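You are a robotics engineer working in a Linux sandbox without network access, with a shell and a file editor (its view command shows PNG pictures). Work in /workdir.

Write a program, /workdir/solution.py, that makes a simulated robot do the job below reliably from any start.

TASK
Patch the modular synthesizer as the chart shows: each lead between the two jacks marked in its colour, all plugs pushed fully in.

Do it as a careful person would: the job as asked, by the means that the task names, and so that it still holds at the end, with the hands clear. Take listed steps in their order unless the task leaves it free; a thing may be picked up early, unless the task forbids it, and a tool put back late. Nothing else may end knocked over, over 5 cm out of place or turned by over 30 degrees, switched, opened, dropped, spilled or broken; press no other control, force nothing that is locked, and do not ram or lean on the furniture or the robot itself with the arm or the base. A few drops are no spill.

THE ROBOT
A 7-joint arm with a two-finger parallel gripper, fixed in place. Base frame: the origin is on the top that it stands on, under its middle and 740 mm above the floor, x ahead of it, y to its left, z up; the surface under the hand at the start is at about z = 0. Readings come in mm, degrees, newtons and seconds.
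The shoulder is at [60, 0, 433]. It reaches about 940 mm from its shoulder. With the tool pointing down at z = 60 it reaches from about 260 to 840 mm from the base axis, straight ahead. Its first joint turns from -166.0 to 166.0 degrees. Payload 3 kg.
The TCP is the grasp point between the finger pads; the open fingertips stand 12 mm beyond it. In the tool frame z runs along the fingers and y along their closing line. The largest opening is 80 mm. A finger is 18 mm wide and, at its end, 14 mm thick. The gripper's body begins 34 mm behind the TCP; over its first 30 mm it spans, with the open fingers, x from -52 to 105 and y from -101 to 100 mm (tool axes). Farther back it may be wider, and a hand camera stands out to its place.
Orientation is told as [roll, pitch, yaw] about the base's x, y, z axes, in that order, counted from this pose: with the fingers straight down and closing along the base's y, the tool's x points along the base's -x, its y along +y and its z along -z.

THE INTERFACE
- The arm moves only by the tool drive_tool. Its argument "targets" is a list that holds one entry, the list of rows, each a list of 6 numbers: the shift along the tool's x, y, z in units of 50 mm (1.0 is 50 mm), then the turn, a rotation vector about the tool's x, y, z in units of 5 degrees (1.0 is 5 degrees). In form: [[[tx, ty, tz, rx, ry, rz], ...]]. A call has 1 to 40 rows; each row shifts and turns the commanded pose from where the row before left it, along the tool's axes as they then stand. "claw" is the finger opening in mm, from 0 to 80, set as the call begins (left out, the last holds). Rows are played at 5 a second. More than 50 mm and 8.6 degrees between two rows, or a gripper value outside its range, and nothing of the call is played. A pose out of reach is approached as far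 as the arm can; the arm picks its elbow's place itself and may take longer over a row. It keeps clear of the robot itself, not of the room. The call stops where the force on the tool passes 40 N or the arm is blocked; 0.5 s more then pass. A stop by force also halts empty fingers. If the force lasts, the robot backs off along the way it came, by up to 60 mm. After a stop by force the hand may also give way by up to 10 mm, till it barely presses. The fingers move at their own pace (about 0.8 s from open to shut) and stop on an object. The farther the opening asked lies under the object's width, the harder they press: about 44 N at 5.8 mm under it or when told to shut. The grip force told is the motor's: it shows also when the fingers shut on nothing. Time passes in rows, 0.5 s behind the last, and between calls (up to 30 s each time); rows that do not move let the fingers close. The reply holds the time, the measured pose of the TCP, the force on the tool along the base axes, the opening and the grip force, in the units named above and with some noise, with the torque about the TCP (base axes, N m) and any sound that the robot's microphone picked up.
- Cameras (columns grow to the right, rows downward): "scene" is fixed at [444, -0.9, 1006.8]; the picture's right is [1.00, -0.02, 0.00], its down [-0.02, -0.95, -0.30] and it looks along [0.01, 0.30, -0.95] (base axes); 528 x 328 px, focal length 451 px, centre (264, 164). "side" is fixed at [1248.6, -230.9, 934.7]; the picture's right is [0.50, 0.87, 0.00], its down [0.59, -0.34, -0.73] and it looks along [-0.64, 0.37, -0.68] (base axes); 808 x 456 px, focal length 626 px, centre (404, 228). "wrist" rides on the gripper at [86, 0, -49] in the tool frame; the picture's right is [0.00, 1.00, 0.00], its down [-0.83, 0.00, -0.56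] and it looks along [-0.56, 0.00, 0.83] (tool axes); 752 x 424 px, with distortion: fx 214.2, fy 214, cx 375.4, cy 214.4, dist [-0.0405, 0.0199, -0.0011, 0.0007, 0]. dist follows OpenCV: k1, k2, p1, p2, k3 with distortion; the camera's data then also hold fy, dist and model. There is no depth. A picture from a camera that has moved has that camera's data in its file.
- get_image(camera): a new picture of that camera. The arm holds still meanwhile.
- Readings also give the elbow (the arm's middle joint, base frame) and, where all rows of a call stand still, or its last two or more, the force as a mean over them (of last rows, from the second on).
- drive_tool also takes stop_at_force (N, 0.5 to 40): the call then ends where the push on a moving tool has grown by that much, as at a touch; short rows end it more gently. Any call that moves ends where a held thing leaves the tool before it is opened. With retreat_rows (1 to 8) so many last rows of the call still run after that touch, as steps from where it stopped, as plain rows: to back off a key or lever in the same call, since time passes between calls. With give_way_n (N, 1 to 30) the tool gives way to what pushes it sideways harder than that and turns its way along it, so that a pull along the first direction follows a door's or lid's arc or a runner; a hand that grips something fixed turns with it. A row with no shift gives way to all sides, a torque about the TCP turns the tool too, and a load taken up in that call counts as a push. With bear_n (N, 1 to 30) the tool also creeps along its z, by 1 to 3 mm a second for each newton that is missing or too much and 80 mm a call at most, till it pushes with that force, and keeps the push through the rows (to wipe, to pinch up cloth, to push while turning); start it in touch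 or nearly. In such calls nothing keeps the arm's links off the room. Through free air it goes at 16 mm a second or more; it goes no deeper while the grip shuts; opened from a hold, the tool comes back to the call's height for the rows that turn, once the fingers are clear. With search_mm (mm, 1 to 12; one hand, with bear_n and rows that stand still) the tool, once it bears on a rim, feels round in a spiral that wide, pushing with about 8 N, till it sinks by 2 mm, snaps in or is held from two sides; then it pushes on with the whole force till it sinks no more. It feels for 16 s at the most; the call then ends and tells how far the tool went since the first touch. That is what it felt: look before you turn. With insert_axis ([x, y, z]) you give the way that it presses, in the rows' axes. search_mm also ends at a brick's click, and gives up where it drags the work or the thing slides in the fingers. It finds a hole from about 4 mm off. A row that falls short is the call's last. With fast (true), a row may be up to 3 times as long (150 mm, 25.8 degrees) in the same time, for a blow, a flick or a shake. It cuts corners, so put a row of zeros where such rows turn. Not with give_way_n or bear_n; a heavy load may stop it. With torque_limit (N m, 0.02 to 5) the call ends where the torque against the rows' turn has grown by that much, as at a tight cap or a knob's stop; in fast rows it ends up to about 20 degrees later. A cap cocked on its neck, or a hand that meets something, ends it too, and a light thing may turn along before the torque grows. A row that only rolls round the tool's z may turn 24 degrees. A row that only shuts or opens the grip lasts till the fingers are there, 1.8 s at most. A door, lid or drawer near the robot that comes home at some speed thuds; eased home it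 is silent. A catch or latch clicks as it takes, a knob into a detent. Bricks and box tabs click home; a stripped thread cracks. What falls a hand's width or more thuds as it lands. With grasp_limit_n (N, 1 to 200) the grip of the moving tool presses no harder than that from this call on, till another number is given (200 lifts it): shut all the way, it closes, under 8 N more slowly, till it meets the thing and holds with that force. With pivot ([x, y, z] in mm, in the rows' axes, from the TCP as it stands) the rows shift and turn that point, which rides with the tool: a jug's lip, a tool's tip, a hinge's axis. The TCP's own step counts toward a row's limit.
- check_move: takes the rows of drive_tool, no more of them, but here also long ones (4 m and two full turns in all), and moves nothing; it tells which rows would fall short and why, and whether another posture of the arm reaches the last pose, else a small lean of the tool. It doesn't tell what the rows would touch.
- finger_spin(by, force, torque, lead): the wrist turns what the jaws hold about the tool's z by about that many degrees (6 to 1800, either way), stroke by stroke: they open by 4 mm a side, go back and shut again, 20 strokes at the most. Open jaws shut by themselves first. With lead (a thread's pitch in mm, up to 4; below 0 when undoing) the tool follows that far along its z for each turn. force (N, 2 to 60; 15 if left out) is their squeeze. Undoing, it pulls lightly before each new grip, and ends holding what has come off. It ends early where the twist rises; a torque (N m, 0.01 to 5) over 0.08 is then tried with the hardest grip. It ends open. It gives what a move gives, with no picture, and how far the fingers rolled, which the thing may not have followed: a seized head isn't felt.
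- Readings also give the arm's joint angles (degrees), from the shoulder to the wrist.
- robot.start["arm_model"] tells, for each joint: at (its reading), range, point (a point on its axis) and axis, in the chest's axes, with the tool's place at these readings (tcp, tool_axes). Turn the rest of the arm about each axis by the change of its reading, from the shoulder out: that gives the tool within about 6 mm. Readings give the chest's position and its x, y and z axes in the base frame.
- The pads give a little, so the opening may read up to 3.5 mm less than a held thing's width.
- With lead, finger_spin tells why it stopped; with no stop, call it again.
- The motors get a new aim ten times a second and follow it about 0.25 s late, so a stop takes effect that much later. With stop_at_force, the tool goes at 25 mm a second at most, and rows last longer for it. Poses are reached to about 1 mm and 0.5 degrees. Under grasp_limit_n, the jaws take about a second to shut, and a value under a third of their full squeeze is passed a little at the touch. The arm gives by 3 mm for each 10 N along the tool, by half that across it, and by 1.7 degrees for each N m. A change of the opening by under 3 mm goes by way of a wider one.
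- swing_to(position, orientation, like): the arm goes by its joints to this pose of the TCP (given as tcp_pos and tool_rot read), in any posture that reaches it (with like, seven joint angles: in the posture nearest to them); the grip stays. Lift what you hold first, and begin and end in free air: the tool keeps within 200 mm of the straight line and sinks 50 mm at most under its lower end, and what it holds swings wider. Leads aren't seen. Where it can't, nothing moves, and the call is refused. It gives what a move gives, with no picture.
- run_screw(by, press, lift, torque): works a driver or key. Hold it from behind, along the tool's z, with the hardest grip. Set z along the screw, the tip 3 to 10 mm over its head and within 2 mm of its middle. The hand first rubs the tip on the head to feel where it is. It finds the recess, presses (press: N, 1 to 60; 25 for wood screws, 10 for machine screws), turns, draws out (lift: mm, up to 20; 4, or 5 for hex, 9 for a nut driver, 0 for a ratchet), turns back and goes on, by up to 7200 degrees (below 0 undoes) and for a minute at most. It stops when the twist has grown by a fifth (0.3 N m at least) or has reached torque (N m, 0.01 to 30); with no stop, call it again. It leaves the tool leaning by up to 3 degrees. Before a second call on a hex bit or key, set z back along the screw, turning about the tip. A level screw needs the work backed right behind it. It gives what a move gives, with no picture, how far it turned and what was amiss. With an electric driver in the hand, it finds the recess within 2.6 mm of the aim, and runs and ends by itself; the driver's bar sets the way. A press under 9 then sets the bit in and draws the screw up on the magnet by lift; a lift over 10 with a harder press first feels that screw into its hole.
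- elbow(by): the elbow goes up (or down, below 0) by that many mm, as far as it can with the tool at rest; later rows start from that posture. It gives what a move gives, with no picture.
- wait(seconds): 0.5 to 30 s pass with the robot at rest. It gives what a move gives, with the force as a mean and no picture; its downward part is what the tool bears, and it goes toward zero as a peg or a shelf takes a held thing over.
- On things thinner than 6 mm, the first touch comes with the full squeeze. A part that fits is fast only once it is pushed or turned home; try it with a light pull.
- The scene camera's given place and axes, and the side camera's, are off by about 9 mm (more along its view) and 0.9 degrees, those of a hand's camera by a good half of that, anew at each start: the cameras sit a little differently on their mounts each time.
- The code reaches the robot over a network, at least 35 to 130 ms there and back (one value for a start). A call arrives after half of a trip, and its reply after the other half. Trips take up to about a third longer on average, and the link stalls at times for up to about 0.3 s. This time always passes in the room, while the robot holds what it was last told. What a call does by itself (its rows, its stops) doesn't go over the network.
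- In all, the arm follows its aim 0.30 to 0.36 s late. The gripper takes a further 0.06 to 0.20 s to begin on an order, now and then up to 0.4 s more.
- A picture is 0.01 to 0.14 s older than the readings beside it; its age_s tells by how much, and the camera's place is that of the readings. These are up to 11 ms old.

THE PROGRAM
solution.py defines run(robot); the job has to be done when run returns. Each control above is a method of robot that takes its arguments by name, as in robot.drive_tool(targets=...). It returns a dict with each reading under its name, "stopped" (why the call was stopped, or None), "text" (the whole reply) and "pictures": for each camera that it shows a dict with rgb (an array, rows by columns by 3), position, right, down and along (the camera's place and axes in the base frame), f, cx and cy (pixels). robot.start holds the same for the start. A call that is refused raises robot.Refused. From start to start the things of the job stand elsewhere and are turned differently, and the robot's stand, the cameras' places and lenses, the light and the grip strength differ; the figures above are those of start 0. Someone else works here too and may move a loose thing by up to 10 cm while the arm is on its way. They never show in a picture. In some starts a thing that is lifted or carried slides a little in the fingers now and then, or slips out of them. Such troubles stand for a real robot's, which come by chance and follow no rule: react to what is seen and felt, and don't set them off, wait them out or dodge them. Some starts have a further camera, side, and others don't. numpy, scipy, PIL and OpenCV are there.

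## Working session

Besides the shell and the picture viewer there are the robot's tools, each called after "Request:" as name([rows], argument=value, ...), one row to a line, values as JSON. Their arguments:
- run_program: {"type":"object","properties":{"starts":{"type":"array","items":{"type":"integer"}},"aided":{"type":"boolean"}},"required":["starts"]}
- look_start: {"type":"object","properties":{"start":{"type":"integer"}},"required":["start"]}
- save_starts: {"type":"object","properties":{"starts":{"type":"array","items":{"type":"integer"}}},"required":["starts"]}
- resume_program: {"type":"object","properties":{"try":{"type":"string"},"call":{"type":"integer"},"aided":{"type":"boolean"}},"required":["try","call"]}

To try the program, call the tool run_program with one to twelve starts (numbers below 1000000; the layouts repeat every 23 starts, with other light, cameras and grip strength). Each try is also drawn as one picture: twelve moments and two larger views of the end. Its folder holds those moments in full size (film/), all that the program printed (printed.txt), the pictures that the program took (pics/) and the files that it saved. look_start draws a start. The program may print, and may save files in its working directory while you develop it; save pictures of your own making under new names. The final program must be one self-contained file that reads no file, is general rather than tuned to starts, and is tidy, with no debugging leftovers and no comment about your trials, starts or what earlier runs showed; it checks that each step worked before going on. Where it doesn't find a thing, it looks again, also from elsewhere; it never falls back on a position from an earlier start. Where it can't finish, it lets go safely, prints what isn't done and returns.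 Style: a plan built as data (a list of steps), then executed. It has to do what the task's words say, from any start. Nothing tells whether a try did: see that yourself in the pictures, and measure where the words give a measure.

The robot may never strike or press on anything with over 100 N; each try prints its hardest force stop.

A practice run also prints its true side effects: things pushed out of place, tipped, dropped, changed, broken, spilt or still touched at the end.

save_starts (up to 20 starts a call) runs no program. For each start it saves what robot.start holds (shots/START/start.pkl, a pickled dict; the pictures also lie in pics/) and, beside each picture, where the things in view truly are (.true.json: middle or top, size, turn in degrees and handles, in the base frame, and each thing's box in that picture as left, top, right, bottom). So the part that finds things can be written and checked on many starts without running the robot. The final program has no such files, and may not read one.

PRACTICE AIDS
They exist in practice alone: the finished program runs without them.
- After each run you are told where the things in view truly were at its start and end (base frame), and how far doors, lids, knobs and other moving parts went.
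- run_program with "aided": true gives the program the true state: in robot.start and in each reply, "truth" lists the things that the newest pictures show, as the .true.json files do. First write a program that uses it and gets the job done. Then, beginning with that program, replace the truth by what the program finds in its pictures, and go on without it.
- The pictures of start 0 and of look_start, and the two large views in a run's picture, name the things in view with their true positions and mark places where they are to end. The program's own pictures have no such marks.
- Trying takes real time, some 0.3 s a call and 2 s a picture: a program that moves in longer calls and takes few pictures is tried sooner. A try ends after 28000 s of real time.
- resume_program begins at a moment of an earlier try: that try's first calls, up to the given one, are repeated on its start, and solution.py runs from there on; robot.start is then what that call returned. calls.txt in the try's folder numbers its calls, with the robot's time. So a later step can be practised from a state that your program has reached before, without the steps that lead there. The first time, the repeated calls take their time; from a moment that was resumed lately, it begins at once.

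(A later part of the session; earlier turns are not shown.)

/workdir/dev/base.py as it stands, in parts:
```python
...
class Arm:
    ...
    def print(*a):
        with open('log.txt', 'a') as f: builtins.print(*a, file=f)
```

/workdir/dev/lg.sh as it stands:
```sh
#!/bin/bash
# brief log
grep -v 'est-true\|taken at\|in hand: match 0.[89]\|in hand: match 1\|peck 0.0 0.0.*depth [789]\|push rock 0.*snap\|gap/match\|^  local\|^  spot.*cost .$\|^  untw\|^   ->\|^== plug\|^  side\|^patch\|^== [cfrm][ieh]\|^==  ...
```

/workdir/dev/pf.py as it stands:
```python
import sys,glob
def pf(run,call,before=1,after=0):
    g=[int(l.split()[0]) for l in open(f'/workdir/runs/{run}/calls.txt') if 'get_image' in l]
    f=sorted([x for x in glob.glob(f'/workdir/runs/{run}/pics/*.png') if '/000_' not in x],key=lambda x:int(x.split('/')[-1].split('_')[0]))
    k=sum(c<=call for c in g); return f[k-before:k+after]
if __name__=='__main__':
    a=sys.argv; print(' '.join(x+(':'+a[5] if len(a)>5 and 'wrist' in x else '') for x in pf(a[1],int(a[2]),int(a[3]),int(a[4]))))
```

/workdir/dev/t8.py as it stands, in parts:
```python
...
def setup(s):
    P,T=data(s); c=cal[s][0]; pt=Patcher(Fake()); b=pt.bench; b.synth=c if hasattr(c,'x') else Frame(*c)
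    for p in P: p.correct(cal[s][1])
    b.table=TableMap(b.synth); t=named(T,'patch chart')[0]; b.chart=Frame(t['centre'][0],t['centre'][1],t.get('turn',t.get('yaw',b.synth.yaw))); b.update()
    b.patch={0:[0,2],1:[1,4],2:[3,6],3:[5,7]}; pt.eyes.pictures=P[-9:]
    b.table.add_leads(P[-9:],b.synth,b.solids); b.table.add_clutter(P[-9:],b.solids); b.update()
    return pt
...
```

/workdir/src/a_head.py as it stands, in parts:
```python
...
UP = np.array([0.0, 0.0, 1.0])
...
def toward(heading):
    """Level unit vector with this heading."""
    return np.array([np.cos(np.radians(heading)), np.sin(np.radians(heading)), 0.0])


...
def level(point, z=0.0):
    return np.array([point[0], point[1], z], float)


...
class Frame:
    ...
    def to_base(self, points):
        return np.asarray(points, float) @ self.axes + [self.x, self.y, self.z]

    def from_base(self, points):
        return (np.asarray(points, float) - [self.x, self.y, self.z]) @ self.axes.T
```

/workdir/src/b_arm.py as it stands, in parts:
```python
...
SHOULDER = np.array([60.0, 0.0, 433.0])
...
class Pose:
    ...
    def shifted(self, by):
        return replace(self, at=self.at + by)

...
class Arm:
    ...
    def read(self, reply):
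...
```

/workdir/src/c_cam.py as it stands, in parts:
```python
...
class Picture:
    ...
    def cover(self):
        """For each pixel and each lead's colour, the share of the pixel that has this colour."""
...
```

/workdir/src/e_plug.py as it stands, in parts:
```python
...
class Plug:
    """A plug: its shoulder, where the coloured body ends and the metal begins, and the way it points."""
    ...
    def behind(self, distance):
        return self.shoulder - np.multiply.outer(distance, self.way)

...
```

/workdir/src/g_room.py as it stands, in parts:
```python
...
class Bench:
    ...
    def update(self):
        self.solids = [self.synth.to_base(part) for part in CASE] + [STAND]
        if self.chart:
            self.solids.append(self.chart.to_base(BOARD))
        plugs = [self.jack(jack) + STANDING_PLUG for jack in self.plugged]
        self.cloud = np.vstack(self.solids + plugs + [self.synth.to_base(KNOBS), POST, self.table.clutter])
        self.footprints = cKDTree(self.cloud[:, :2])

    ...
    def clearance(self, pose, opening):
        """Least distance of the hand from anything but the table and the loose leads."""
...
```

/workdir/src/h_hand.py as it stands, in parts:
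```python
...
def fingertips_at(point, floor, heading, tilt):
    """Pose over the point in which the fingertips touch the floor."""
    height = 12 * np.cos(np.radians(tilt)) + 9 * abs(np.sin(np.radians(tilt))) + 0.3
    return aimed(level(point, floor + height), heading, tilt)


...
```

```bash
cd /workdir && for s in 17 18 3 20; do echo "#### $s"; dev/lg.sh 018_start$s; done
```

```text
#### 17
calibrate 297.2 299.5 14.5 [-0.4 -3.   3.5  0.3  0.4 -0.4  0.1 -0.6  0.7] 235
== free the green lead from under the case
green open [5, 7] [([33, -205, 5], -17, -2), ([71, -217, 5], -17, -2)] t=51 call=39 map01
  grasp green plug [  38. -192.    6.] turn 0 tilt 0 litter 6
  pull at [ 67. -90.   0.] from z 119, 267 -0
  track [[309.0, -234.0], [177.0, -360.0], [40.0, -240.0]] cost 0
  synth moved 20.7 agree 29
green open [5, 7] [([277, -239, 5], 135, -1), ([11, -203, 5], -168, 0)] t=114 call=64 map02
== free the yellow lead from under the case
yellow open [0, 2] [([-181, -154, 5], -44, -1), ([-210, -127, 4], -45, -1)] t=121 call=70 map03
  grasp yellow cord [-10. -91.  -0.] turn 20 tilt 35 litter 6
  pull at [-13. -91.   0.] from z 30, 114 35
  track [[345.0, -335.0], [152.0, -380.0], [-40.0, -330.0]] cost 0
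yellow open [0, 2] [([127, -369, 6], 32, 2), ([130, -397, 5], 45, -1)] t=193 call=98 map04
order [5, 7, 0, 2, 1, 4, 3, 6]
green open [5, 7] [([278, -238, 4], 136, 0), ([11, -203, 5], -168, -1)] t=199 call=104 map05
  synth moved 5.0 agree 33
  peck 0.0 0.0 [-0.  -0.1  0.3] depth 0.7 [0.3 1.2 1.4]
  peck -1.8 0.0 [ 0.2 -0.   0.6] depth 0.6 [0.4 0.7 1.3]
  peck 1.8 0.0 [0.3 0.5 0.1] depth 9.2 [ 2.  -1.9  0.7]
  push rock 0 depth 14.2  [0.4 0.8 1.8] [-45.1, 66.4, 44.6, 146.3, -37.6, 5.0, -84.2]
  push rock 0 depth 14.3  [-0.1 -0.1  0.8] [-45.5, 66.7, 44.9, 146.1, -37.3, 6.1, -84.3]
  push rock 3 depth 14.2  [ 1.6 -0.2  0.8] [-41.2, 62.7, 43.6, 146.8, -37.3, 3.1, -81.3]
  push rock -6 depth 14.7  [0.5 0.2 0.1] [-48.7, 69.9, 45.6, 145.5, -37.9, 8.1, -86.7]
  push rock 9 depth 14.3  [0.8 0.4 1.4] [-37.0, 59.1, 42.3, 147.2, -37.0, 1.3, -78.1]
  push rock -12 depth 16.0  [ 0.4 -0.6  0.2] [-52.0, 73.4, 46.0, 144.7, -38.2, 10.3, -88.9]
  push rock 0 depth 14.3  [1.  0.  0.6] [-47.8, 69.3, 45.2, 145.5, -39.1, 7.6, -84.7]
  push rock 0 depth 14.3  [0.2 0.9 0.9] [-47.8, 69.4, 45.0, 145.5, -39.5, 7.1, -84.9]
  push rock 3 depth 14.4  [-0.9 -0.3  0.9] [-44.1, 65.7, 44.1, 146.1, -39.4, 4.9, -81.9]
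  push rock -6 depth 14.4  [ 0.7 -0.1  1.4] [-51.3, 73.0, 45.8, 144.8, -39.3, 9.8, -87.4]
  push rock 9 depth 13.8  [-0.4 -0.1  1.9] [-40.1, 62.1, 42.9, 146.7, -39.3, 2.6, -78.8]
  push rock -12 depth 14.4  [0.3 0.4 2.1] [-54.8, 76.6, 46.3, 144.0, -39.4, 12.9, -90.3]
  push rock 0 depth 13.7  [0.3 0.3 0.9] [-47.5, 69.2, 44.8, 145.4, -40.9, 7.0, -83.4]
  push rock 0 depth 13.7  [0.2 0.6 1.5] [-47.5, 69.2, 45.1, 145.3, -40.6, 7.7, -83.1]
  push rock 3 depth 13.9  [-0.2  0.9  1.7] [-43.6, 65.5, 43.9, 146.0, -40.8, 4.6, -80.1]
  push rock -6 depth 14.2  [0.2 0.1 0.6] [-51.2, 73.1, 45.7, 144.6, -40.9, 9.9, -86.2]
  push rock 9 depth 13.7  [1.  0.5 1.2] [-39.2, 61.6, 42.3, 146.7, -40.9, 1.7, -76.8]
  push rock -12 depth 14.4  [0.2 0.9 1.4] [-54.6, 76.6, 46.2, 143.9, -40.7, 12.5, -88.6]
  TROUBLE the plug did not stay in the jack [-64.1, 73.4, 51.1, 146.7, -38.8, 20.2, -90.8] t=351 call=181
green open [5, 7] [([225, -171, 9], 9, 1)] t=363 call=190 map06
  grasp green cord [179. -87.   0.] turn 0 tilt 0 litter 6
  pull at [168. -86.   0.] from z 30, 173 0
  track [[273.0, 4.0], [323.0, -182.0], [200.0, -330.0]] cost 11
green open [5, 7] [([292, -170, 5], -136, -12), ([224, -242, 5], -157, -1)] t=423 call=215 map07
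  spot [-144. -280.] -40 305 cost 15
  push rock 0 depth 14.6  [ 0.1 -0.5  0.9] [36.6, 34.5, -10.4, 139.7, 92.5, 52.7, -171.2]
  push rock 0 depth 14.8  [ 0.4 -0.5  1.6] [36.6, 34.4, -10.2, 139.7, 92.7, 52.4, -170.8]
  push rock 3 depth 14.6  [ 0.9 -0.2  1.5] [38.1, 33.4, -10.0, 140.2, 93.1, 48.9, -169.7]
  push rock -6 depth 15.2  [ 0.3 -0.3  1.3] [34.3, 35.5, -9.9, 139.3, 92.1, 55.6, -172.6]
  push rock 0 depth 14.1  [0.8 0.4 1.2] [35.4, 34.5, -9.3, 139.7, 92.5, 52.3, -171.2]
  push rock 0 depth 14.2  [1.7 0.5 0.6] [35.5, 34.3, -9.2, 139.8, 92.7, 51.8, -171.3]
  push rock 3 depth 14.2  [-0.2  0.   0.8] [36.8, 33.5, -8.9, 140.2, 93.0, 48.9, -170.2]
  push rock -6 depth 14.6  [ 0.  -0.1  1.5] [33.2, 35.5, -8.9, 139.1, 91.6, 55.4, -172.5]
  push rock 9 depth 13.9  [1.6 0.  1.4] [38.2, 32.4, -8.1, 140.7, 94.0, 44.5, -169.0]
  push rock -12 depth 14.6  [ 0.4 -0.6  1.1] [30.8, 36.7, -8.3, 138.4, 90.8, 58.3, -173.5]
  push rock 0 depth 14.2  [1.1 0.3 1.3] [33.6, 34.3, -7.5, 139.8, 92.7, 51.2, -171.8]
  push rock 0 depth 14.2  [0.8 0.1 0.2] [33.4, 34.3, -7.4, 139.7, 92.3, 51.2, -171.5]
  push rock 3 depth 14.1  [0.5 0.1 1.5] [35.0, 33.3, -7.1, 140.1, 92.7, 47.7, -170.4]
  push rock -6 depth 14.4  [ 0.9 -0.3  0.4] [31.4, 35.4, -7.2, 139.1, 91.4, 54.3, -172.5]
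  push rock 9 depth 13.8  [0.1 0.  2.2] [36.1, 32.5, -6.5, 140.4, 92.8, 44.3, -168.8]
  push rock -12 depth 14.5  [0.1 0.  0.4] [29.2, 36.4, -6.7, 138.6, 90.7, 56.9, -173.3]
  TROUBLE the plug did not stay in the jack [26.6, 31.3, -10.2, 141.3, 83.8, 59.1, -171.0] t=573 call=291
green open [5, 7] [([42, -190, 5], 62, -7), ([33, -79, 53], -9, -1)] t=586 call=300 map08
  grasp green plug [  29. -183.    8.] turn 0 tilt 0 litter 6
  pull at [159. -91.   0.] from z 164, 352 -0
  track [[273.0, 4.0], [323.0, -182.0], [200.0, -330.0]] cost 10
green open [5, 7] [([381, -97, 5], 79, -2), ([214, -341, 5], 10, -5)] t=653 call=325 map09
  spot [-144. -280.] -40 305 cost 15
  push rock 0 depth 14.6  [-0.3  0.2  2.6] [-43.2, 63.5, 48.0, 148.0, -6.9, 4.5, -109.6]
  push rock 0 depth 14.7  [0.3 0.2 1.4] [-43.2, 63.5, 48.0, 147.9, -7.0, 4.9, -109.5]
  push rock 3 depth 14.6  [1.2 0.1 1.1] [-40.2, 60.7, 47.5, 148.6, -6.6, 2.8, -107.3]
  push rock -6 depth 15.0  [0.  0.  0.6] [-46.2, 66.5, 48.3, 147.1, -8.3, 7.3, -110.9]
  push rock 9 depth 15.5  [ 1.  -2.1  0.6] [-36.7, 58.0, 46.5, 149.1, -6.5, 0.8, -104.5]
  peck 0.0 0.0 [-0.4 -0.3 -0.2] depth 0.3 [-0.4 -0.6  1.8]
  peck -1.8 0.0 [-0.1 -0.   0.4] depth 0.4 [0.4 0.2 2.3]
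  peck 1.8 0.0 [-0.1  0.1  0.2] depth 9.7 [ 0.4 -0.3  0.3]
  push rock 0 depth 14.4  [-0.2 -0.9  0.7] [-42.1, 62.8, 47.0, 148.2, -11.5, 3.5, -104.9]
  push rock 0 depth 14.4  [ 0.1 -1.5  0.9] [-42.1, 62.7, 47.0, 148.0, -11.7, 3.9, -104.7]
  push rock 3 depth 14.4  [0.2 0.  0.5] [-38.6, 59.6, 46.3, 148.6, -11.2, 1.9, -102.4]
  push rock -6 depth 14.9  [ 0.3 -0.2  1.5] [-45.4, 65.8, 47.4, 147.3, -12.9, 6.1, -106.2]
  push rock 9 depth 13.9  [-0.3  0.9  1.9] [-35.0, 56.7, 45.2, 149.3, -11.0, -0.4, -99.5]
  push rock -12 depth 15.2  [0.2 0.1 0.2] [-48.5, 68.9, 47.6, 146.4, -14.5, 8.4, -107.6]
  peck 0.0 0.0 [-0.4  0.2  0.8] depth 0.3 [0.3 0.8 1. ]
  peck -1.8 0.0 [ 0.  -0.6 -0.5] depth 0.5 [0.7 0.3 2.4]
  peck 1.8 0.0 [0.4 0.5 0.3] depth 8.9 [ 0.3 -1.5 -0.9]
  push rock 0 depth 14.6  [ 0.3 -0.2  1.3] [-42.3, 63.2, 46.3, 147.9, -16.5, 3.6, -101.0]
  push rock 0 depth 14.7  [-0.4 -0.4  0.9] [-42.7, 63.5, 46.5, 147.6, -16.6, 4.4, -101.0]
  push rock 3 depth 14.2  [-0.1  0.   1.5] [-39.0, 60.2, 45.5, 148.6, -16.1, 1.3, -98.5]
  push rock -6 depth 14.5  [ 0.4 -0.1  0.5] [-45.9, 66.5, 46.9, 146.9, -17.7, 6.6, -102.6]
  push rock 9 depth 14.6  [ 0.8 -1.  -0.3] [-35.3, 57.1, 44.4, 149.1, -15.7, -0.3, -95.6]
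  push rock -12 depth 15.9  [ 0.5 -0.3  0.4] [-49.1, 69.8, 47.1, 146.2, -19.2, 8.5, -104.1]
  TROUBLE the plug did not stay in the jack [-57.9, 65.2, 51.4, 148.7, -19.0, 15.6, -104.4] t=831 call=417
green open [5, 7] [([-81, -198, 5], -100, 2), ([62, -75, 56], -12, 2)] t=844 call=426 map10
  grasp green plug [ -66. -201.    5.] turn 0 tilt 18 litter 6
  pull at [-18. -91.   0.] from z 132, 190 18
  track [[273.0, 4.0], [323.0, -182.0], [200.0, -330.0]] cost 10
green open [5, 7] [([334, -69, 4], -131, -2), ([194, -325, 4], -80, 1)] t=914 call=454 map11
  spot [-144. -280.] -40 305 cost 15
  push rock 0 depth 14.5  [-0.3 -0.5  1.2] [11.7, 34.7, 12.8, 139.8, 86.2, 40.4, -171.3]
  push rock 0 depth 14.7  [ 0.7 -1.   0.7] [11.8, 34.6, 12.8, 139.9, 86.1, 40.2, -171.0]
  push rock 3 depth 14.6  [ 1.2 -0.6  1.7] [13.2, 33.9, 13.1, 140.2, 86.5, 37.4, -169.9]
  push rock -6 depth 15.2  [ 1.3 -1.2  0.7] [10.0, 35.8, 12.6, 139.2, 84.9, 43.5, -172.3]
  push rock 0 depth 14.6  [-0.2 -0.2 -0.7] [10.6, 34.9, 13.7, 139.9, 85.6, 40.3, -171.6]
  push rock 0 depth 14.6  [-0.7  0.3 -0.1] [10.5, 35.0, 13.6, 139.8, 85.1, 40.4, -171.2]
  push rock 3 depth 14.5  [0.9 0.5 1.9] [11.9, 34.1, 14.1, 140.3, 86.2, 37.2, -170.2]
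  push rock -6 depth 15.1  [ 1.4 -0.1  0.1] [8.8, 36.1, 13.5, 139.3, 84.4, 43.3, -172.5]
  push rock 0 depth 14.5  [ 1.2 -0.2  0.1] [9.6, 35.1, 14.6, 139.7, 84.8, 39.7, -170.7]
  push rock 0 depth 14.6  [-0.7 -0.3  0.7] [9.6, 35.0, 14.8, 139.9, 85.8, 39.2, -171.4]
  push rock 3 depth 14.6  [0.4 0.2 0.9] [11.1, 34.2, 15.1, 140.3, 86.1, 36.3, -169.8]
  push rock -6 depth 14.9  [ 0.5 -0.9  0.9] [7.8, 36.2, 14.5, 139.3, 84.3, 42.5, -172.1]
  push rock 9 depth 14.4  [-1.  -1.2 -1.2] [12.5, 33.5, 15.5, 140.5, 86.2, 33.2, -168.6]
  push rock -12 depth 15.5  [ 0.7 -1.   1.2] [6.1, 37.6, 14.3, 138.5, 82.9, 45.6, -172.8]
  TROUBLE the plug did not stay in the jack [3.4, 31.1, 11.5, 141.9, 76.6, 48.6, -169.2] t=1055 call=526
FAILED plug the green lead into jack 6 the plug did not stay in the jack
green open [5, 7] [([-59, -170, 7], 46, -7)] t=1068 call=535 map12
  grasp green cord [ -51. -193.    0.] turn 0 tilt 0 litter 6
  TROUBLE the fingers missed the lead [20.0, 43.2, -1.5, 161.8, -2.8, -24.9, 22.6] t=1079 call=541
ABORTED
END [] t=1079 call=542 cpu 23
#### 18
calibrate 221.1 -304.1 -88.5 [-0.5 -0.7 -8.7  0.   0.4  0.  -0.1 -0.4  0.5] 226
== free the yellow lead from under the case
  full survey
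yellow open [0, 2] [([-138, -171, 5], -18, 0), ([-176, -159, 5], -19, 0)] t=64 call=54 map01
  TROUBLE the lead cannot be taken anywhere [-78.0, 4.0, -21.3, 142.1, 1.8, 62.3, -1.8] t=64 call=56
  full survey
yellow open [0, 2] [([-138, -172, 5], -18, -1), ([-176, -159, 5], -19, 0)] t=96 call=80 map02
  TROUBLE the lead cannot be taken anywhere [-76.4, 4.2, -22.2, 142.5, 1.7, 61.3, -1.4] t=96 call=81
  full survey
yellow open [0, 2] [([-137, -171, 5], -18, 0), ([-176, -159, 5], -19, -1)] t=127 call=105 map03
  TROUBLE the lead cannot be taken anywhere [-75.2, 4.4, -23.3, 142.6, 1.8, 61.0, -1.3] t=127 call=106
  full survey
yellow open [0, 2] [([-137, -172, 6], -18, 2), ([-176, -159, 5], -19, 0)] t=158 call=130 map04
  TROUBLE the lead cannot be taken anywhere [-74.3, 3.9, -24.7, 142.6, 1.4, 61.4, -1.8] t=158 call=132
  full survey
yellow open [0, 2] [([-138, -171, 5], -18, 1), ([-176, -159, 4], -19, -1)] t=190 call=156 map05
  TROUBLE the lead cannot be taken anywhere [-72.7, 3.8, -26.3, 143.4, 2.0, 61.0, -1.4] t=190 call=157
ABORTED
END [] t=190 call=158 cpu 34
#### 3
calibrate 267.1 -294.8 -80.5 [-3.6  0.7  4.1 -0.1  0.2 -0.1  0.2 -0.2  0.3] 233
== free the green lead from under the case
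green open [5, 7] [([224, -149, 3], 24, 0), ([178, -169, 4], 16, 0)] t=50 call=39 map01
  grasp blue plug [ 236. -253.    5.] turn 0 tilt 0 litter 6
  track [[348.0, -258.0], [206.0, -372.0], [80.0, -240.0]] cost 0
green open [5, 7] [([178, -168, 5], 17, 2), ([229, -147, 5], 26, -1)] t=103 call=63 map02
  grasp green plug [ 174. -154.    5.] turn 0 tilt 0 litter 6
  pull at [158. -91.   0.] from z 78, 207 -0
  track [[273.0, 34.0], [323.0, -152.0], [200.0, -300.0]] cost 0
green open [5, 7] [([208, -321, 5], -26, 2), ([313, 15, 4], 178, -1)] t=165 call=88 map03
order [0, 1, 4, 2, 5, 7, 3, 6]
  synth moved 34.2 agree 99
yellow open [0, 2] [([-238, -56, 4], -18, -4), ([-276, -43, 4], -18, -2)] t=173 call=94 map04
  grasp yellow plug [-270.  -23.    5.] turn 20 tilt 46 litter 6
  track [[190.0, -348.0], [12.0, -385.0], [-40.0, -210.0]] cost 47
yellow open [0, 2] [([-9, -221, 7], 105, 4), ([141, -456, 6], 73, 6)] t=228 call=122 map05
  grasp yellow plug [ -24. -225.    7.] turn 0 tilt 0 litter 6
  track [[190.0, -348.0], [12.0, -385.0], [-40.0, -210.0]] cost 46
   no way False Pose(at=array([  61.3, -340.7,   12.3]), heading=301.99965093290905, tilt=-0.10000060923669542) Pose(at=array([ -63.5, -398.4,  300. ]
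  TROUBLE there is no clear way to a pose [-124.7, 45.4, 17.2, 139.4, -104.9, 12.5, -129.1] t=245 call=129
  track [[190.0, -348.0], [12.0, -385.0], [-40.0, -210.0]] cost 46
   no way False Pose(at=array([  61.4, -340.6,   37.2]), heading=302.0010472049944, tilt=-0.20000274156582498) Pose(at=array([ -63.5, -398.4,  300. ])
  TROUBLE in let_go there is no clear way to a pose
yellow open [0, 2] [([-9, -220, 6], 106, 3), ([140, -457, 6], 72, 8)] t=266 call=141 map06
  grasp yellow plug [ -24. -225.    6.] turn 0 tilt 0 litter 6
  track [[190.0, -348.0], [12.0, -385.0], [-40.0, -210.0]] cost 46
   no way False Pose(at=array([  62.2, -340.7,   12.2]), heading=302.9, tilt=0.2) Pose(at=array([ -63.7, -399.6,  300. ]), heading=302.9, tilt=0) [-12
  TROUBLE there is no clear way to a pose [-128.1, 46.2, 20.1, 139.7, -106.0, 14.8, -130.3] t=282 call=148
  track [[190.0, -348.0], [12.0, -385.0], [-40.0, -210.0]] cost 46
   no way False Pose(at=array([  62.2, -340.8,   37.5]), heading=302.9, tilt=0.2) Pose(at=array([ -63.7, -399.6,  300. ]), heading=302.9, tilt=0) [-12
  TROUBLE in let_go there is no clear way to a pose
yellow open [0, 2] [([-10, -219, 5], 108, 2), ([142, -458, 4], 71, 0)] t=303 call=160 map07
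  grasp yellow plug [ -25. -224.    5.] turn 0 tilt 0 litter 6
  track [[190.0, -348.0], [12.0, -385.0], [-40.0, -210.0]] cost 46
   no way False Pose(at=array([  61.6, -339.6,   12.6]), heading=304.69895280298056, tilt=0.3000018276803925) Pose(at=array([ -63.2, -398.9,  300. ]),
  TROUBLE there is no clear way to a pose [-128.6, 46.2, 20.5, 139.8, -107.0, 15.2, -131.4] t=320 call=167
  track [[190.0, -348.0], [12.0, -385.0], [-40.0, -210.0]] cost 46
   no way False Pose(at=array([  61.8, -338.6,   37.3]), heading=304.69895280298056, tilt=0.3000018276803925) Pose(at=array([ -63.2, -398.9,  300. ]),
  TROUBLE in let_go there is no clear way to a pose
yellow open [0, 2] [([-8, -220, 7], 108, 5), ([141, -457, 6], 72, 6)] t=340 call=179 map08
  grasp yellow plug [ -23. -225.    6.] turn 0 tilt 0 litter 6
  track [[190.0, -348.0], [12.0, -385.0], [-40.0, -210.0]] cost 46
   no way False Pose(at=array([  62.2, -340.4,   12.3]), heading=304.6, tilt=-1.2424117416441814e-17) Pose(at=array([ -63.8, -399.5,  300. ]), heading
  TROUBLE there is no clear way to a pose [-128.9, 46.3, 20.9, 139.8, -105.9, 15.7, -132.3] t=357 call=186
  track [[190.0, -348.0], [12.0, -385.0], [-40.0, -210.0]] cost 46
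   no way False Pose(at=array([  61.5, -340.5,   36.4]), heading=304.5979055804417, tilt=-0.30000731083291765) Pose(at=array([ -63.8, -399.5,  300. ])
  TROUBLE in let_go there is no clear way to a pose
yellow open [0, 2] [([-8, -220, 6], 110, -2), ([141, -457, 4], 71, 1)] t=377 call=198 map09
  grasp yellow plug [ -23. -226.    7.] turn 0 tilt 0 litter 6
  track [[190.0, -348.0], [12.0, -385.0], [-40.0, -210.0]] cost 46
   no way False Pose(at=array([  60.5, -341.2,   12.3]), heading=306.80000000000007, tilt=-0.19999999999999998) Pose(at=array([ -63.7, -398.5,  300. ]
  TROUBLE there is no clear way to a pose [-128.1, 46.1, 20.0, 139.7, -104.7, 14.9, -135.5] t=395 call=205
ABORTED
END [] t=395 call=206 cpu 19
#### 20
calibrate 409.8 63.6 -57.6 [-4.6 -9.   0.4  0.   0.1  0.2  0.1 -0.2  0.4] 235
== free the yellow lead from under the case
yellow open [0, 2] [([-137, -193, 4], 11, -1), ([-98, -185, 5], 12, -1)] t=49 call=39 map01
  grasp yellow plug [-101. -171.    5.] turn -20 tilt 35 litter 6
  pull at [-153.  -91.    0.] from z 107, 204 35
  track [[320.0, -24.0], [339.0, -206.0], [160.0, -240.0]] cost 0
yellow open [0, 2] [([158, -232, 4], -133, -3), ([424, -68, 4], 147, -1)] t=122 call=67 map02
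== free the green lead from under the case
green open [5, 7] [([179, -143, 5], -12, 0), ([140, -135, 5], -12, 1)] t=127 call=73 map03
  grasp green plug [ 183. -129.    5.] turn 0 tilt 0 litter 6
  pull at [175.  17.   0.] from z 147, 200 -0
  track [[260.0, 200.0], [243.0, 3.0], [320.0, -180.0]] cost 31
green open [5, 7] [([233, 202, 6], 154, 1), ([320, -196, 6], 25, 0)] t=190 call=98 map04
order [0, 1, 2, 3, 4, 5, 6, 7]
yellow open [0, 2] [([157, -232, 4], -133, -4), ([424, -68, 5], 148, 2)] t=197 call=104 map05
  spot [ 127. -221.] 55 305 cost 27
blue open [1, 4] [([299, 68, 5], -11, -1), ([338, 61, 5], -11, -2)] t=265 call=148 map06
  spot [ 177. -199.] 60 305 cost 124
yellow open [2] [([18, -124, 10], 62, -2)] t=334 call=194 map07
  grasp yellow plug [   5. -118.   10.] turn 145 tilt 46 litter 6
  spot [ 140. -230.] 55 320 cost 30
yellow open [2] [([85, -204, 5], 52, 0)] t=370 call=213 map08
  grasp yellow plug [  74. -195.    6.] turn 180 tilt 18 litter 6
  spot [ 140. -230.] 55 320 cost 30
yellow open [2] [([93, -199, 4], 56, -4)] t=405 call=232 map09
  grasp yellow plug [  81. -191.    6.] turn 180 tilt 18 litter 6
  spot [ 140. -230.] 55 320 cost 30
yellow open [2] [([88, -199, 5], 54, -4)] t=439 call=251 map10
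  grasp yellow plug [  76. -191.    7.] turn 180 tilt 18 litter 6
  spot [ 140. -230.] 55 320 cost 30
yellow open [2] [([84, -197, 5], 54, -4)] t=473 call=270 map11
  grasp yellow plug [  72. -189.    7.] turn 180 tilt 18 litter 6
  spot [ 140. -230.] 55 320 cost 30
yellow open [2] [([-238, 15, 2], -106, -2)] t=508 call=289 map12
  grasp yellow plug [-224.   11.    4.] turn 0 tilt 0 litter 6
  TROUBLE the fingers missed the lead [37.8, 45.2, 19.0, 143.5, 63.6, -14.8, 62.7] t=520 call=295
yellow open [2] [([91, -201, 6], 55, -2)] t=531 call=304 map13
  grasp yellow plug [  79. -193.    7.] turn 180 tilt 18 litter 6
  spot [ 140. -230.] 55 320 cost 30
FAILED plug the yellow lead into jack 3 the fingers missed the lead
red open [3, 6] [([-285, -123, 4], 39, -2), ([-254, -98, 5], 39, 1)] t=568 call=323 map14
  spot [-322.  -46.] -90 305 cost 58
blue open [4] [([151, -123, 5], 62, -18)] t=635 call=369 map15
  grasp blue plug [ 139. -117.   11.] turn 180 tilt 35 litter 6
  spot [ 190. -206.] 60 320 cost 128
blue open [4] [([158, -196, 6], 52, 0)] t=675 call=391 map16
  grasp blue plug [ 147. -187.    7.] turn 0 tilt 0 litter 6
  spot [ 190. -206.] 60 320 cost 128
   no way False Pose(at=array([ 339.5, -203.8,   60.9]), heading=272.5013962577303, tilt=0.40000243687254794) Pose(at=array([ 347.3, -248.6,  216.4]),
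  view skipped [ 307.3 -214.   300. ] there is no clear way to a pose
   no way False Pose(at=array([ 339.5, -203.8,   60.9]), heading=272.5013962577303, tilt=0.40000243687254794) Pose(at=array([ 413.5, -139.3,  216.4]),
  view skipped [ 364.3 -119.9  300. ] there is no clear way to a pose
  TROUBLE no view can be reached [-22.0, 39.1, -25.7, 139.9, -102.1, -16.1, -32.3] t=705 call=406
   no way False Pose(at=array([ 338.4, -203.8,   88.9]), heading=272.5005235969147, tilt=0.30000045691835836) Pose(at=array([ 347.3, -248.6,  216.4]),
  view skipped [ 307.3 -214.   300. ] there is no clear way to a pose
   no way False Pose(at=array([ 338.4, -203.8,   88.9]), heading=272.5005235969147, tilt=0.30000045691835836) Pose(at=array([ 413.5, -139.3,  216.4]),
  view skipped [ 364.3 -119.9  300. ] there is no clear way to a pose
  TROUBLE no view can be reached [-11.8, 38.0, -35.5, 139.7, -109.3, -22.1, -22.9] t=709 call=411
   no way False Pose(at=array([ 337. , -203.6,  119.3]), heading=272.5005235969147, tilt=0.30000045691835836) Pose(at=array([ 347.3, -248.6,  216.4]),
  view skipped [ 307.3 -214.   300. ] there is no clear way to a pose
   no way False Pose(at=array([ 337. , -203.6,  119.3]), heading=272.5005235969147, tilt=0.30000045691835836) Pose(at=array([ 413.5, -139.3,  216.4]),
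  view skipped [ 364.3 -119.9  300. ] there is no clear way to a pose
  TROUBLE no view can be reached [-4.1, 35.8, -43.2, 139.8, -115.8, -26.3, -15.5] t=713 call=416
   no way False Pose(at=array([ 338.1, -203.9,  149. ]), heading=272.60052359691474, tilt=0.30000045691835836) Pose(at=array([ 347.3, -248.6,  216.4])
  view skipped [ 307.3 -214.   300. ] there is no clear way to a pose
   no way False Pose(at=array([ 338.1, -203.9,  149. ]), heading=272.60052359691474, tilt=0.30000045691835836) Pose(at=array([ 413.5, -139.3,  216.4])
  view skipped [ 364.3 -119.9  300. ] there is no clear way to a pose
  TROUBLE no view can be reached [0.9, 32.9, -47.9, 139.0, -124.2, -29.0, -6.6] t=717 call=421
ABORTED
END [0, 1, 3] t=717 call=422 cpu 23
```

```bash
cd /workdir && grep -n 'gap/match\|\[in\]\|local\|in hand\|\[held\]\|heard\|side\|stopped' runs/018_start17/log.txt | cut -c1-150; echo; grep -n 'gap/match\|\[in\]\|local\|in hand\|\[held\]\|heard\|side\|push' runs/018_start20/log.txt | cut -c1-150; python3 dev/pf.py 018_start17 181 4 1
```

```text
33:  side 0 clear 4.6 bend 5
35:  local [-0.2  0.3 -0.1] 33
36:  in hand: match 0.90 tip moved [-0.7  0.1] 8.1
37:    [held] est-true [ 1.3 -1.   0.4] tilt est 1.0 true 1
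47:  in hand: match 0.90 tip moved [-1.5 -0.6] 8.3
48:    [held] est-true [ 1.4 -0.7  1. ] tilt est 4.2 true 3
56:  in hand: match 0.91 tip moved [-0.3  0.1] 8.3
57:    [held] est-true [ 0.3 -0.3  0.7] tilt est 6.2 true 4
65:  gap/match 0.0/0.00
66:    [in] est-true [17.4 25.  40.9] tilt est 0.0 true 29
77:  side 0 clear 1.9 bend 6
78:  local [-0.1 -0.4 -0.1] 30
79:  in hand: match 0.90 tip moved [-0.9 -0.8] 8.2
80:    [held] est-true [0.5 0.3 0.9] tilt est 0.2 true 2
86:  in hand: match 0.91 tip moved [-0.6 -0.1] 8.2
87:    [held] est-true [1.2 0.4 0.7] tilt est 3.0 true 3
95:  in hand: match 0.91 tip moved [-0.4  0.6] 8.4
96:    [held] est-true [0.9 0.3 0.9] tilt est 6.1 true 5
104:  gap/match 2.0/0.01
105:    [in] est-true [-5.4 12.2 42.8] tilt est 0.0 true 39
116:  side 0 clear 1.9 bend 6
117:  local [ 0.2 -0.5 -0.2] 32
118:  in hand: match 0.91 tip moved [ 0.2 -0.3] 8.4
119:    [held] est-true [ 1.  -0.1  0.6] tilt est 0.7 true 1
126:  in hand: match 0.92 tip moved [-1.7 -0.3] 8.5
127:    [held] est-true [ 0.7 -0.7  0.2] tilt est 6.0 true 3
137:  in hand: match 0.90 tip moved [-0.1  0.2] 8.5
138:    [held] est-true [ 0.6 -0.7  0.4] tilt est 4.4 true 7
148:  gap/match 3.1/0.02
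149:    [in] est-true [17.7 12.3 57.8] tilt est 0.0 true 90
162:  side 0 clear 1.9 bend 6
163:  local [ 0.3 -1.1 -0.1] 34
164:  in hand: match 0.92 tip moved [-0.2 -0.3] 8.7
165:    [held] est-true [0.6 0.  0.4] tilt est 0.7 true 1
171:  in hand: match 0.91 tip moved [-0.3 -0.4] 8.7
172:    [held] est-true [ 1.1 -0.3  0.2] tilt est 2.7 true 4
178:  in hand: match 0.90 tip moved [-0.1  0.7] 8.7
179:    [held] est-true [ 0.4 -0.4  0.9] tilt est 3.1 true 5
187:  gap/match 4.4/0.46
188:    [in] est-true [-9.1 44.6 -3.1] tilt est 0.0 true 14

33:  side 48 clear 5.8 bend -20
34:  local [-0.8 -0.3 -0.4] 22
35:  in hand: match 0.93 tip moved [0.2 0.7] 8.5
36:    [held] est-true [-0.5 -0.8  0.6] tilt est 0.9 true 1
38:  push rock 0 depth 17.2 snap [-2.7  0.7 21.6] [2.4, 29.4, 5.5, 159.5, 115.7, 47.4, -193.0]
39:  gap/match 1.0/0.88
40:    [in] est-true [-0.4 -0.9 -0.4] tilt est 0.0 true 1
46:  side 40 clear 4.4 bend -20
47:  local [-0.4 -0.3 -0.4] 35
48:  in hand: match 0.90 tip moved [-0.3 -0.2] 8.2
49:    [held] est-true [-0.3 -0.6  0.7] tilt est 0.1 true 1
51:  push rock 0 depth 14.7 snap [0.2 0.9 1.2] [19.9, 30.1, -14.5, 160.5, 118.2, 58.1, -187.0]
52:  gap/match 0.6/0.86
53:    [in] est-true [-0.4 -0.6 -0.4] tilt est 0.0 true 1
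89:  side 28 clear 4.7 bend -20
90:  local [-0.5  0.1 -0.6] 50
91:  in hand: match 0.91 tip moved [-1.2  1. ] 8.7
92:    [held] est-true [-0.4 -0.1  0.9] tilt est 1.9 true 1
94:  push rock 0 depth 16.0 snap [-4.5  0.8 22. ] [84.1, -76.0, -146.6, 146.1, -132.1, 2.3, -3.6]
95:  gap/match 0.6/0.85
96:    [in] est-true [-0.9 -0.2 -0.6] tilt est 0.0 true 0
/workdir/runs/018_start17/pics/176_wrist.png /workdir/runs/018_start17/pics/195_wrist.png /workdir/runs/018_start17/pics/212_side.png /workdir/runs/018_start17/pics/215_wrist.png /workdir/runs/018_start17/pics/216_side.png
```

```bash
cd /workdir && cat dev/mont.py; python3 dev/mont.py v/a.png 2 1 runs/018_start17/pics/176_wrist.png runs/018_start17/pics/195_wrist.png runs/018_start17/pics/212_side.png runs/018_start17/pics/215_wrist.png; sed -n 135,150p runs/018_start17/calls.txt | cut -c1-250
```

```text
import sys, cv2, numpy as np
# usage: mont.py out cols scale files[:x0,y0,x1,y1]...
out, cols, sc = sys.argv[1], int(sys.argv[2]), float(sys.argv[3])
ims=[]
for f in sys.argv[4:]:
    crop=None
    if ':' in f: f,c=f.split(':'); crop=[int(v) for v in c.split(',')]
    im=cv2.imread(f)
    if crop: im=im[crop[1]:crop[3],crop[0]:crop[2]]
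    im=cv2.resize(im,None,fx=sc,fy=sc,interpolation=cv2.INTER_CUBIC if sc>1 else cv2.INTER_AREA)
    cv2.putText(im,f.split('/')[-1][:-4],(3,14),0,0.5,(0,255,255),1)
    ims.append(im)
h=max(i.shape[0] for i in ims); w=max(i.shape[1] for i in ims)
ims=[np.pad(i,((0,h-i.shape[0]),(0,w-i.shape[1]),(0,0))) for i in ims]
while len(ims)%cols: ims.append(ims[0]*0)
cv2.imwrite(out,np.vstack([np.hstack(ims[i:i+cols]) for i in range(0,len(ims),cols)]))
135 250.2 s drive_tool
136 252.3 s drive_tool
137 253.5 s drive_tool
138 255.6 s drive_tool
139 257.0 s drive_tool
140 259.3 s drive_tool
141 261.1 s drive_tool
142 263.4 s drive_tool
143 265.4 s drive_tool
144 267.8 s drive_tool
145 271.2 s drive_tool
146 271.3 s get_image
147 280.4 s drive_tool
148 282.0 s drive_tool
149 283.2 s drive_tool
150 284.4 s drive_tool
```

View /workdir/v/a.png

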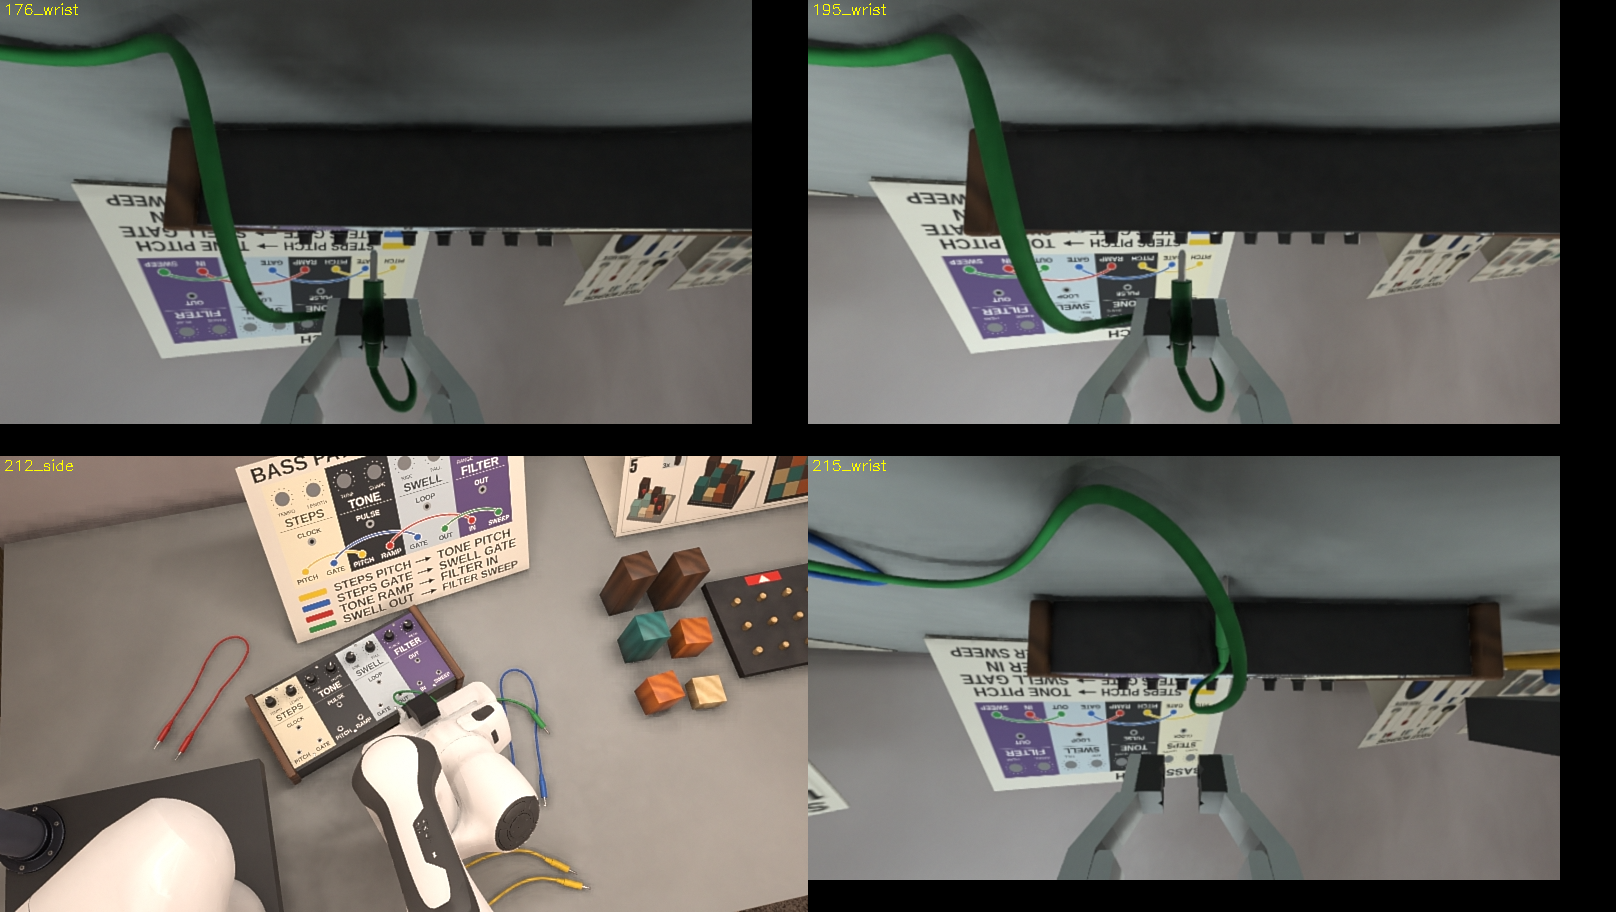

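```bash
cd /workdir && python3 -c "
import pickle
for s in (17,3,20): print(pickle.load(open(f'runs/018_start{s}/state.pkl','rb')))"; cat dev/load.py; ls runs/018_start17/pics | head -70 | tr '\n' ' '; python3 dev/pf.py 018_start17 125 3 1
```

```text
{'mount': array([-0.4204215 , -3.046607  ,  3.48583825,  0.29259111,  0.35323184,
       -0.44136085,  0.13203643, -0.64165246,  0.70594949]), 'synth': (np.float64(305.7150409924133), np.float64(288.4544170729312), np.float64(19.551414803167475))}
{'mount': array([-3.55830112,  0.70159662,  4.06876497, -0.07162831,  0.19339759,
       -0.14711027,  0.2255302 , -0.17436665,  0.29183769]), 'synth': (np.float64(284.46163390226417), np.float64(-298.1859981563146), np.float64(-73.2473136869048))}
{'mount': array([-4.60223951, -9.00206837,  0.39093621,  0.03964924,  0.10531293,
        0.21614359,  0.08759944, -0.1992507 ,  0.38681371]), 'synth': (np.float64(409.81260060365355), np.float64(63.599718416355024), np.float64(-57.60584848804324))}
import glob, json, sys
for _f in sorted(glob.glob('/workdir/src/[a-z]_*.py'))+['/workdir/src/dbg.py']: exec(compile(open(_f).read(),_f,'exec'))
def note(*a): pass
def data(s):
    L=pickle.load(open(f'/workdir/data/{s}.pkl','rb')); T={}
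    for l in L:
        for t in l['truth']: T[(t['name'],tuple(np.round(np.array(t['centre'])/4)))]=t
    return [Picture(l['pic'],l['w'],np.zeros(9)) for l in L], list(T.values())
def named(T,n): return [t for t in T if n in t['name']]
def save(name,im): cv2.imwrite('/workdir/v/'+name+'.png',np.clip(im,0,255).astype(np.uint8)[...,::-1] if im.ndim==3 else np.clip(im,0,255).astype(np.uint8))
def tile(ims,c):
    ims=list(ims)
    while len(ims)%c: ims.append(ims[0]*0)
    return np.vstack([np.hstack(ims[i:i+c]) for i in range(0,len(ims),c)])
def pic(run,n,w=80,mount=None):
    f='/workdir/runs/%s/pics/%03d_wrist'%(run,n); d=json.load(open(f+'.json')); d['rgb']=cv2.imread(f+'.png')[...,::-1]
    return Picture(d,w,pickle.load(open('/workdir/runs/%s/state.pkl'%run,'rb'))['mount'] if mount is None else mount)
def numbers(run): return sorted(int(f.split('/')[-1].split('_')[0]) for f in glob.glob('/workdir/runs/%s/pics/*_wrist.json'%run))
000_scene.json 000_scene.png 000_side.json 000_side.png 000_wrist.json 000_wrist.png 003_wrist.json 003_wrist.png 007_wrist.json 007_wrist.png 010_wrist.json 010_wrist.png 014_wrist.json 014_wrist.png 017_wrist.json 017_wrist.png 021_wrist.json 021_wrist.png 024_wrist.json 024_wrist.png 028_wrist.json 028_wrist.png 032_wrist.json 032_wrist.png 035_wrist.json 035_wrist.png 039_wrist.json 039_wrist.png 042_wrist.json 042_wrist.png 046_wrist.json 046_wrist.png 076_wrist.json 076_wrist.png 079_wrist.json 079_wrist.png 083_wrist.json 083_wrist.png 086_wrist.json 086_wrist.png 118_wrist.json 118_wrist.png 121_wrist.json 121_wrist.png 125_wrist.json 125_wrist.png 128_wrist.json 128_wrist.png 132_wrist.json 132_wrist.png 136_wrist.json 136_wrist.png 150_wrist.json 150_wrist.png 176_wrist.json 176_wrist.png 195_wrist.json 195_wrist.png 212_side.json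 212_side.png 215_wrist.json 215_wrist.png 216_side.json 216_side.png 222_wrist.json 222_wrist.png 225_wrist.json 225_wrist.png 249_wrist.json 249_wrist.png /workdir/runs/018_start17/pics/132_wrist.png /workdir/runs/018_start17/pics/136_wrist.png /workdir/runs/018_start17/pics/150_wrist.png /workdir/runs/018_start17/pics/176_wrist.png
```

```bash
cd /workdir && cp -r src old/src3 && cat > solution.py <<'EOF'
def run(robot):
    r=robot.start
    print(r['joint angles'], r['elbow'], r['tcp_pos'], r['clock'])
    for k in range(3):
        r=robot.elbow(by=200)
        print(r['joint angles'], r['elbow'], r['tcp_pos'], r['clock'], r['stopped'], r['text'][-200:] if k==0 else '')
EOF
cat dev/k1.py | head -40; grep -n -i 'force\|stop' runs/018_start17/calls.txt | head
```

```text
exec(open('/workdir/dev/load.py').read())
st=pickle.load(open('/workdir/shots/0/start.pkl','rb')); M=st['arm_model']
AT=np.array(M['at']); RG=np.array(M['range']); PT=np.array(M['point'])+[0,0,433.1]; AX=np.array(M['axis']); TCP=np.array(M['tcp'])+[0,0,433.1]; TA=np.array(M['tool_axes']).T
def fk(q):
    R=np.eye(3); t=np.zeros(3); P=[];A=[]
    Rs=Rotation.from_rotvec(AX*(q-AT)[:,None],degrees=True).as_matrix()
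    for i in range(7):
        P.append(R@PT[i]+t); A.append(R@AX[i])
        t=t+R@(PT[i]-Rs[i]@PT[i]); R=R@Rs[i]
    return R@TCP+t, R@TA, np.array(P), np.array(A)
def jac(q):
    p,R,P,A=fk(q); return np.vstack([np.cross(A,p-P).T*np.pi/180,A.T*3]),p,R
def ik(q,pose,n=30):
    q=q.copy()
    for _ in range(n):
        J,p,R=jac(q); e=np.r_[pose.at-p,3*Rotation.from_matrix(pose.axes@R.T).as_rotvec(degrees=True)]
        if length(e)<0.05: return q
        d=J.T@np.linalg.solve(J@J.T+0.01*np.eye(6),e); q+=d*min(1,15/abs(d).max())
    return None
def manifold(q,pose,step=8,n=200):
    out=[q]; prev=None
    for i in range(n):
        v=np.linalg.svd(jac(q)[0])[2][-1]
        if prev is not None and v@prev<0: v=-v
        prev=v; q=ik(q+step*v,pose)
        if q is None: break
        out.append(q)
        if i>5 and abs(wrapped(q-out[0])).max()<step*0.6: break
    return np.array(out)
def margin(q):
    mid=RG.mean(1); q=mid+wrapped(q-mid)
    return np.minimum(q-RG[:,0],RG[:,1]-q)
if __name__=='__main__':
    b=Bench(Frame(440.6,350.3,-2.8))
    for j in (0,4,7):
        pose=aimed(b.jack(j)+25*UP,b.front,-46)
        q=ik(np.array([-37.8,68,48.4,163,-6.4,-32.7,-93.6]),pose)
        print('jack',j)
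        for q in manifold(q,pose)[::3]:
            if margin(q).min()>-8: print((RG.mean(1)+wrapped(q-RG.mean(1))).round(), 'margin %.0f'%margin(q).min(), 'elbow',fk(q)[2][3].round(),'wrist',fk(q)[2][4].round())
```

Request:
resume_program(try="018_start3", call=128)

```text
start 3: the program ran to its end; ended at 249 s after 3 calls; force stops 0; side effects: patch yellow a is still touched; picture: runs/019_start3/film.png
truly, at the start (base frame, mm): yellow patch lead middle [287.0, -68.0, 2.0]; yellow plug middle [172.0, -46.0, 5.0], turned 89.0 degrees; yellow plug middle [171.0, -86.0, 5.0], turned 89.0 degrees; blue patch lead middle [161.0, -527.0, 2.0]; blue plug middle [53.0, -571.0, 5.0], turned 121.0 degrees; blue plug middle [74.0, -605.0, 5.0], turned 122.0 degrees; red patch lead middle [307.0, 36.0, 2.0]; red plug middle [189.0, 33.0, 5.0], turned 102.0 degrees; red plug middle [197.0, -6.0, 5.0], turned 102.0 degrees; green patch lead middle [251.0, -456.0, 3.0]; green plug middle [139.0, -494.0, 5.0], turned 115.0 degrees; green plug middle [165.0, -535.0, 5.0], turned 124.0 degrees; patch chart middle [506.0, -235.0, 133.0], turned -96.0 degrees; modular synthesizer middle [267.0, -295.0, 34.0], turned -81.0 degrees
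truly, at the end (base frame, mm): yellow patch lead middle [-76.0, -381.0, 7.0]; yellow plug middle [64.0, -344.0, 6.0], turned 69.0 degrees; yellow plug middle [-113.0, -553.0, 8.0], turned 0.0 degrees; blue patch lead middle [-58.0, -538.0, 4.0]; blue plug middle [47.0, -408.0, 6.0], turned 122.0 degrees; blue plug middle [8.0, -694.0, 5.0], turned 35.0 degrees; red patch lead middle [307.0, 36.0, 2.0]; red plug middle [189.0, 33.0, 5.0], turned 102.0 degrees; red plug middle [197.0, -6.0, 5.0], turned 102.0 degrees; green patch lead middle [153.0, -597.0, 17.0]; green plug middle [-6.0, -556.0, 5.0], turned 72.0 degrees; green plug middle [323.0, -603.0, 5.0], turned 97.0 degrees; modular synthesizer middle [284.0, -298.0, 34.0], turned -73.0 degrees; orange block middle [162.0, -760.0, 30.0], turned -85.0 degrees
[-124.7, 45.4, 17.2, 139.4, -104.9, 12.5, -129.1] [-82.4, -244.8, 599.3] [61.3, -340.7, 12.3] 245.4
[-112.0, 43.9, 6.6, 137.8, -106.1, 4.7, -123.0] [-32.8, -259.2, 602.5] [61.3, -340.7, 12.3] 246.7 None 6.1, 4.7, -123.0]
elbow: [-32.8, -259.2, 602.5]
out of reach, approached as far as the arm can: row 1
chest position: [0.1, -0.1, 433.0]
chest axes: [[1.0, 0.0, 0.0], [0.0, 1.0, 0.0], [0.0, 0.0, 1.0]]
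[-112.0, 43.9, 6.7, 137.8, -106.1, 4.7, -123.0] [-32.8, -259.2, 602.5] [61.3, -340.7, 12.3] 247.8 None 
[-112.0, 43.9, 6.7, 137.8, -106.1, 4.7, -123.0] [-32.8, -259.2, 602.5] [61.3, -340.6, 12.3] 248.8 None
```

```bash
cd /workdir && cat > dev/t12.py <<'EOF'
__name__='x'; exec(open('/workdir/dev/t8.py').read())
pt=setup(20); b=pt.bench; b.plugged={0,1}; b.update(); b.table.cover[:]=0
for p,h in (((85,-204,5),52),((93,-199,5),56),((140,-230,5),55),((158,-196,5),52),((190,-206,5),60)):
    plug=Plug(b.synth.to_base(p),toward(b.front+h)); g=fingertips_at(plug.behind(20.5),0,plug.heading,44)
    print(p,g.at,'bend %.0f stretch %.0f'%(g.bend,g.stretch),[round(b.clearance(g.shifted(r*UP),19)) for r in (0,25,50,80)], g.shifted(80*UP).stretch)
print(b.synth.from_base(level(SHOULDER)))
EOF
python3 dev/t12.py; python3 dev/mont.py v/a.png 2 1 runs/018_start20/map08.png runs/018_start18/map01.png runs/018_start3/map05.png runs/018_start3/map04.png
```

```text
(85, -204, 5) [285.4 -96.8  15.2] bend -8 stretch 284 [-3, 8, 28, 28] 225.39242395313275
(93, -199, 5) [ 292.4 -100.8   15.2] bend -11 stretch 284 [-6, 6, 25, 28] 224.5150611264589
(140, -230, 5) [ 291.9 -157.1   15.2] bend -19 stretch 290 [17, 28, 28, 28] 229.3885875189244
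(158, -196, 5) [ 331.3 -154.1   15.2] bend -11 stretch 317 [-10, 6, 28, 28] 262.2213773781282
(190, -206, 5) [ 337.1 -186.4   15.2] bend -22 stretch 318 [-1, 16, 28, 28] 262.0386154773967
[-133.7 -329.6    0. ]
```

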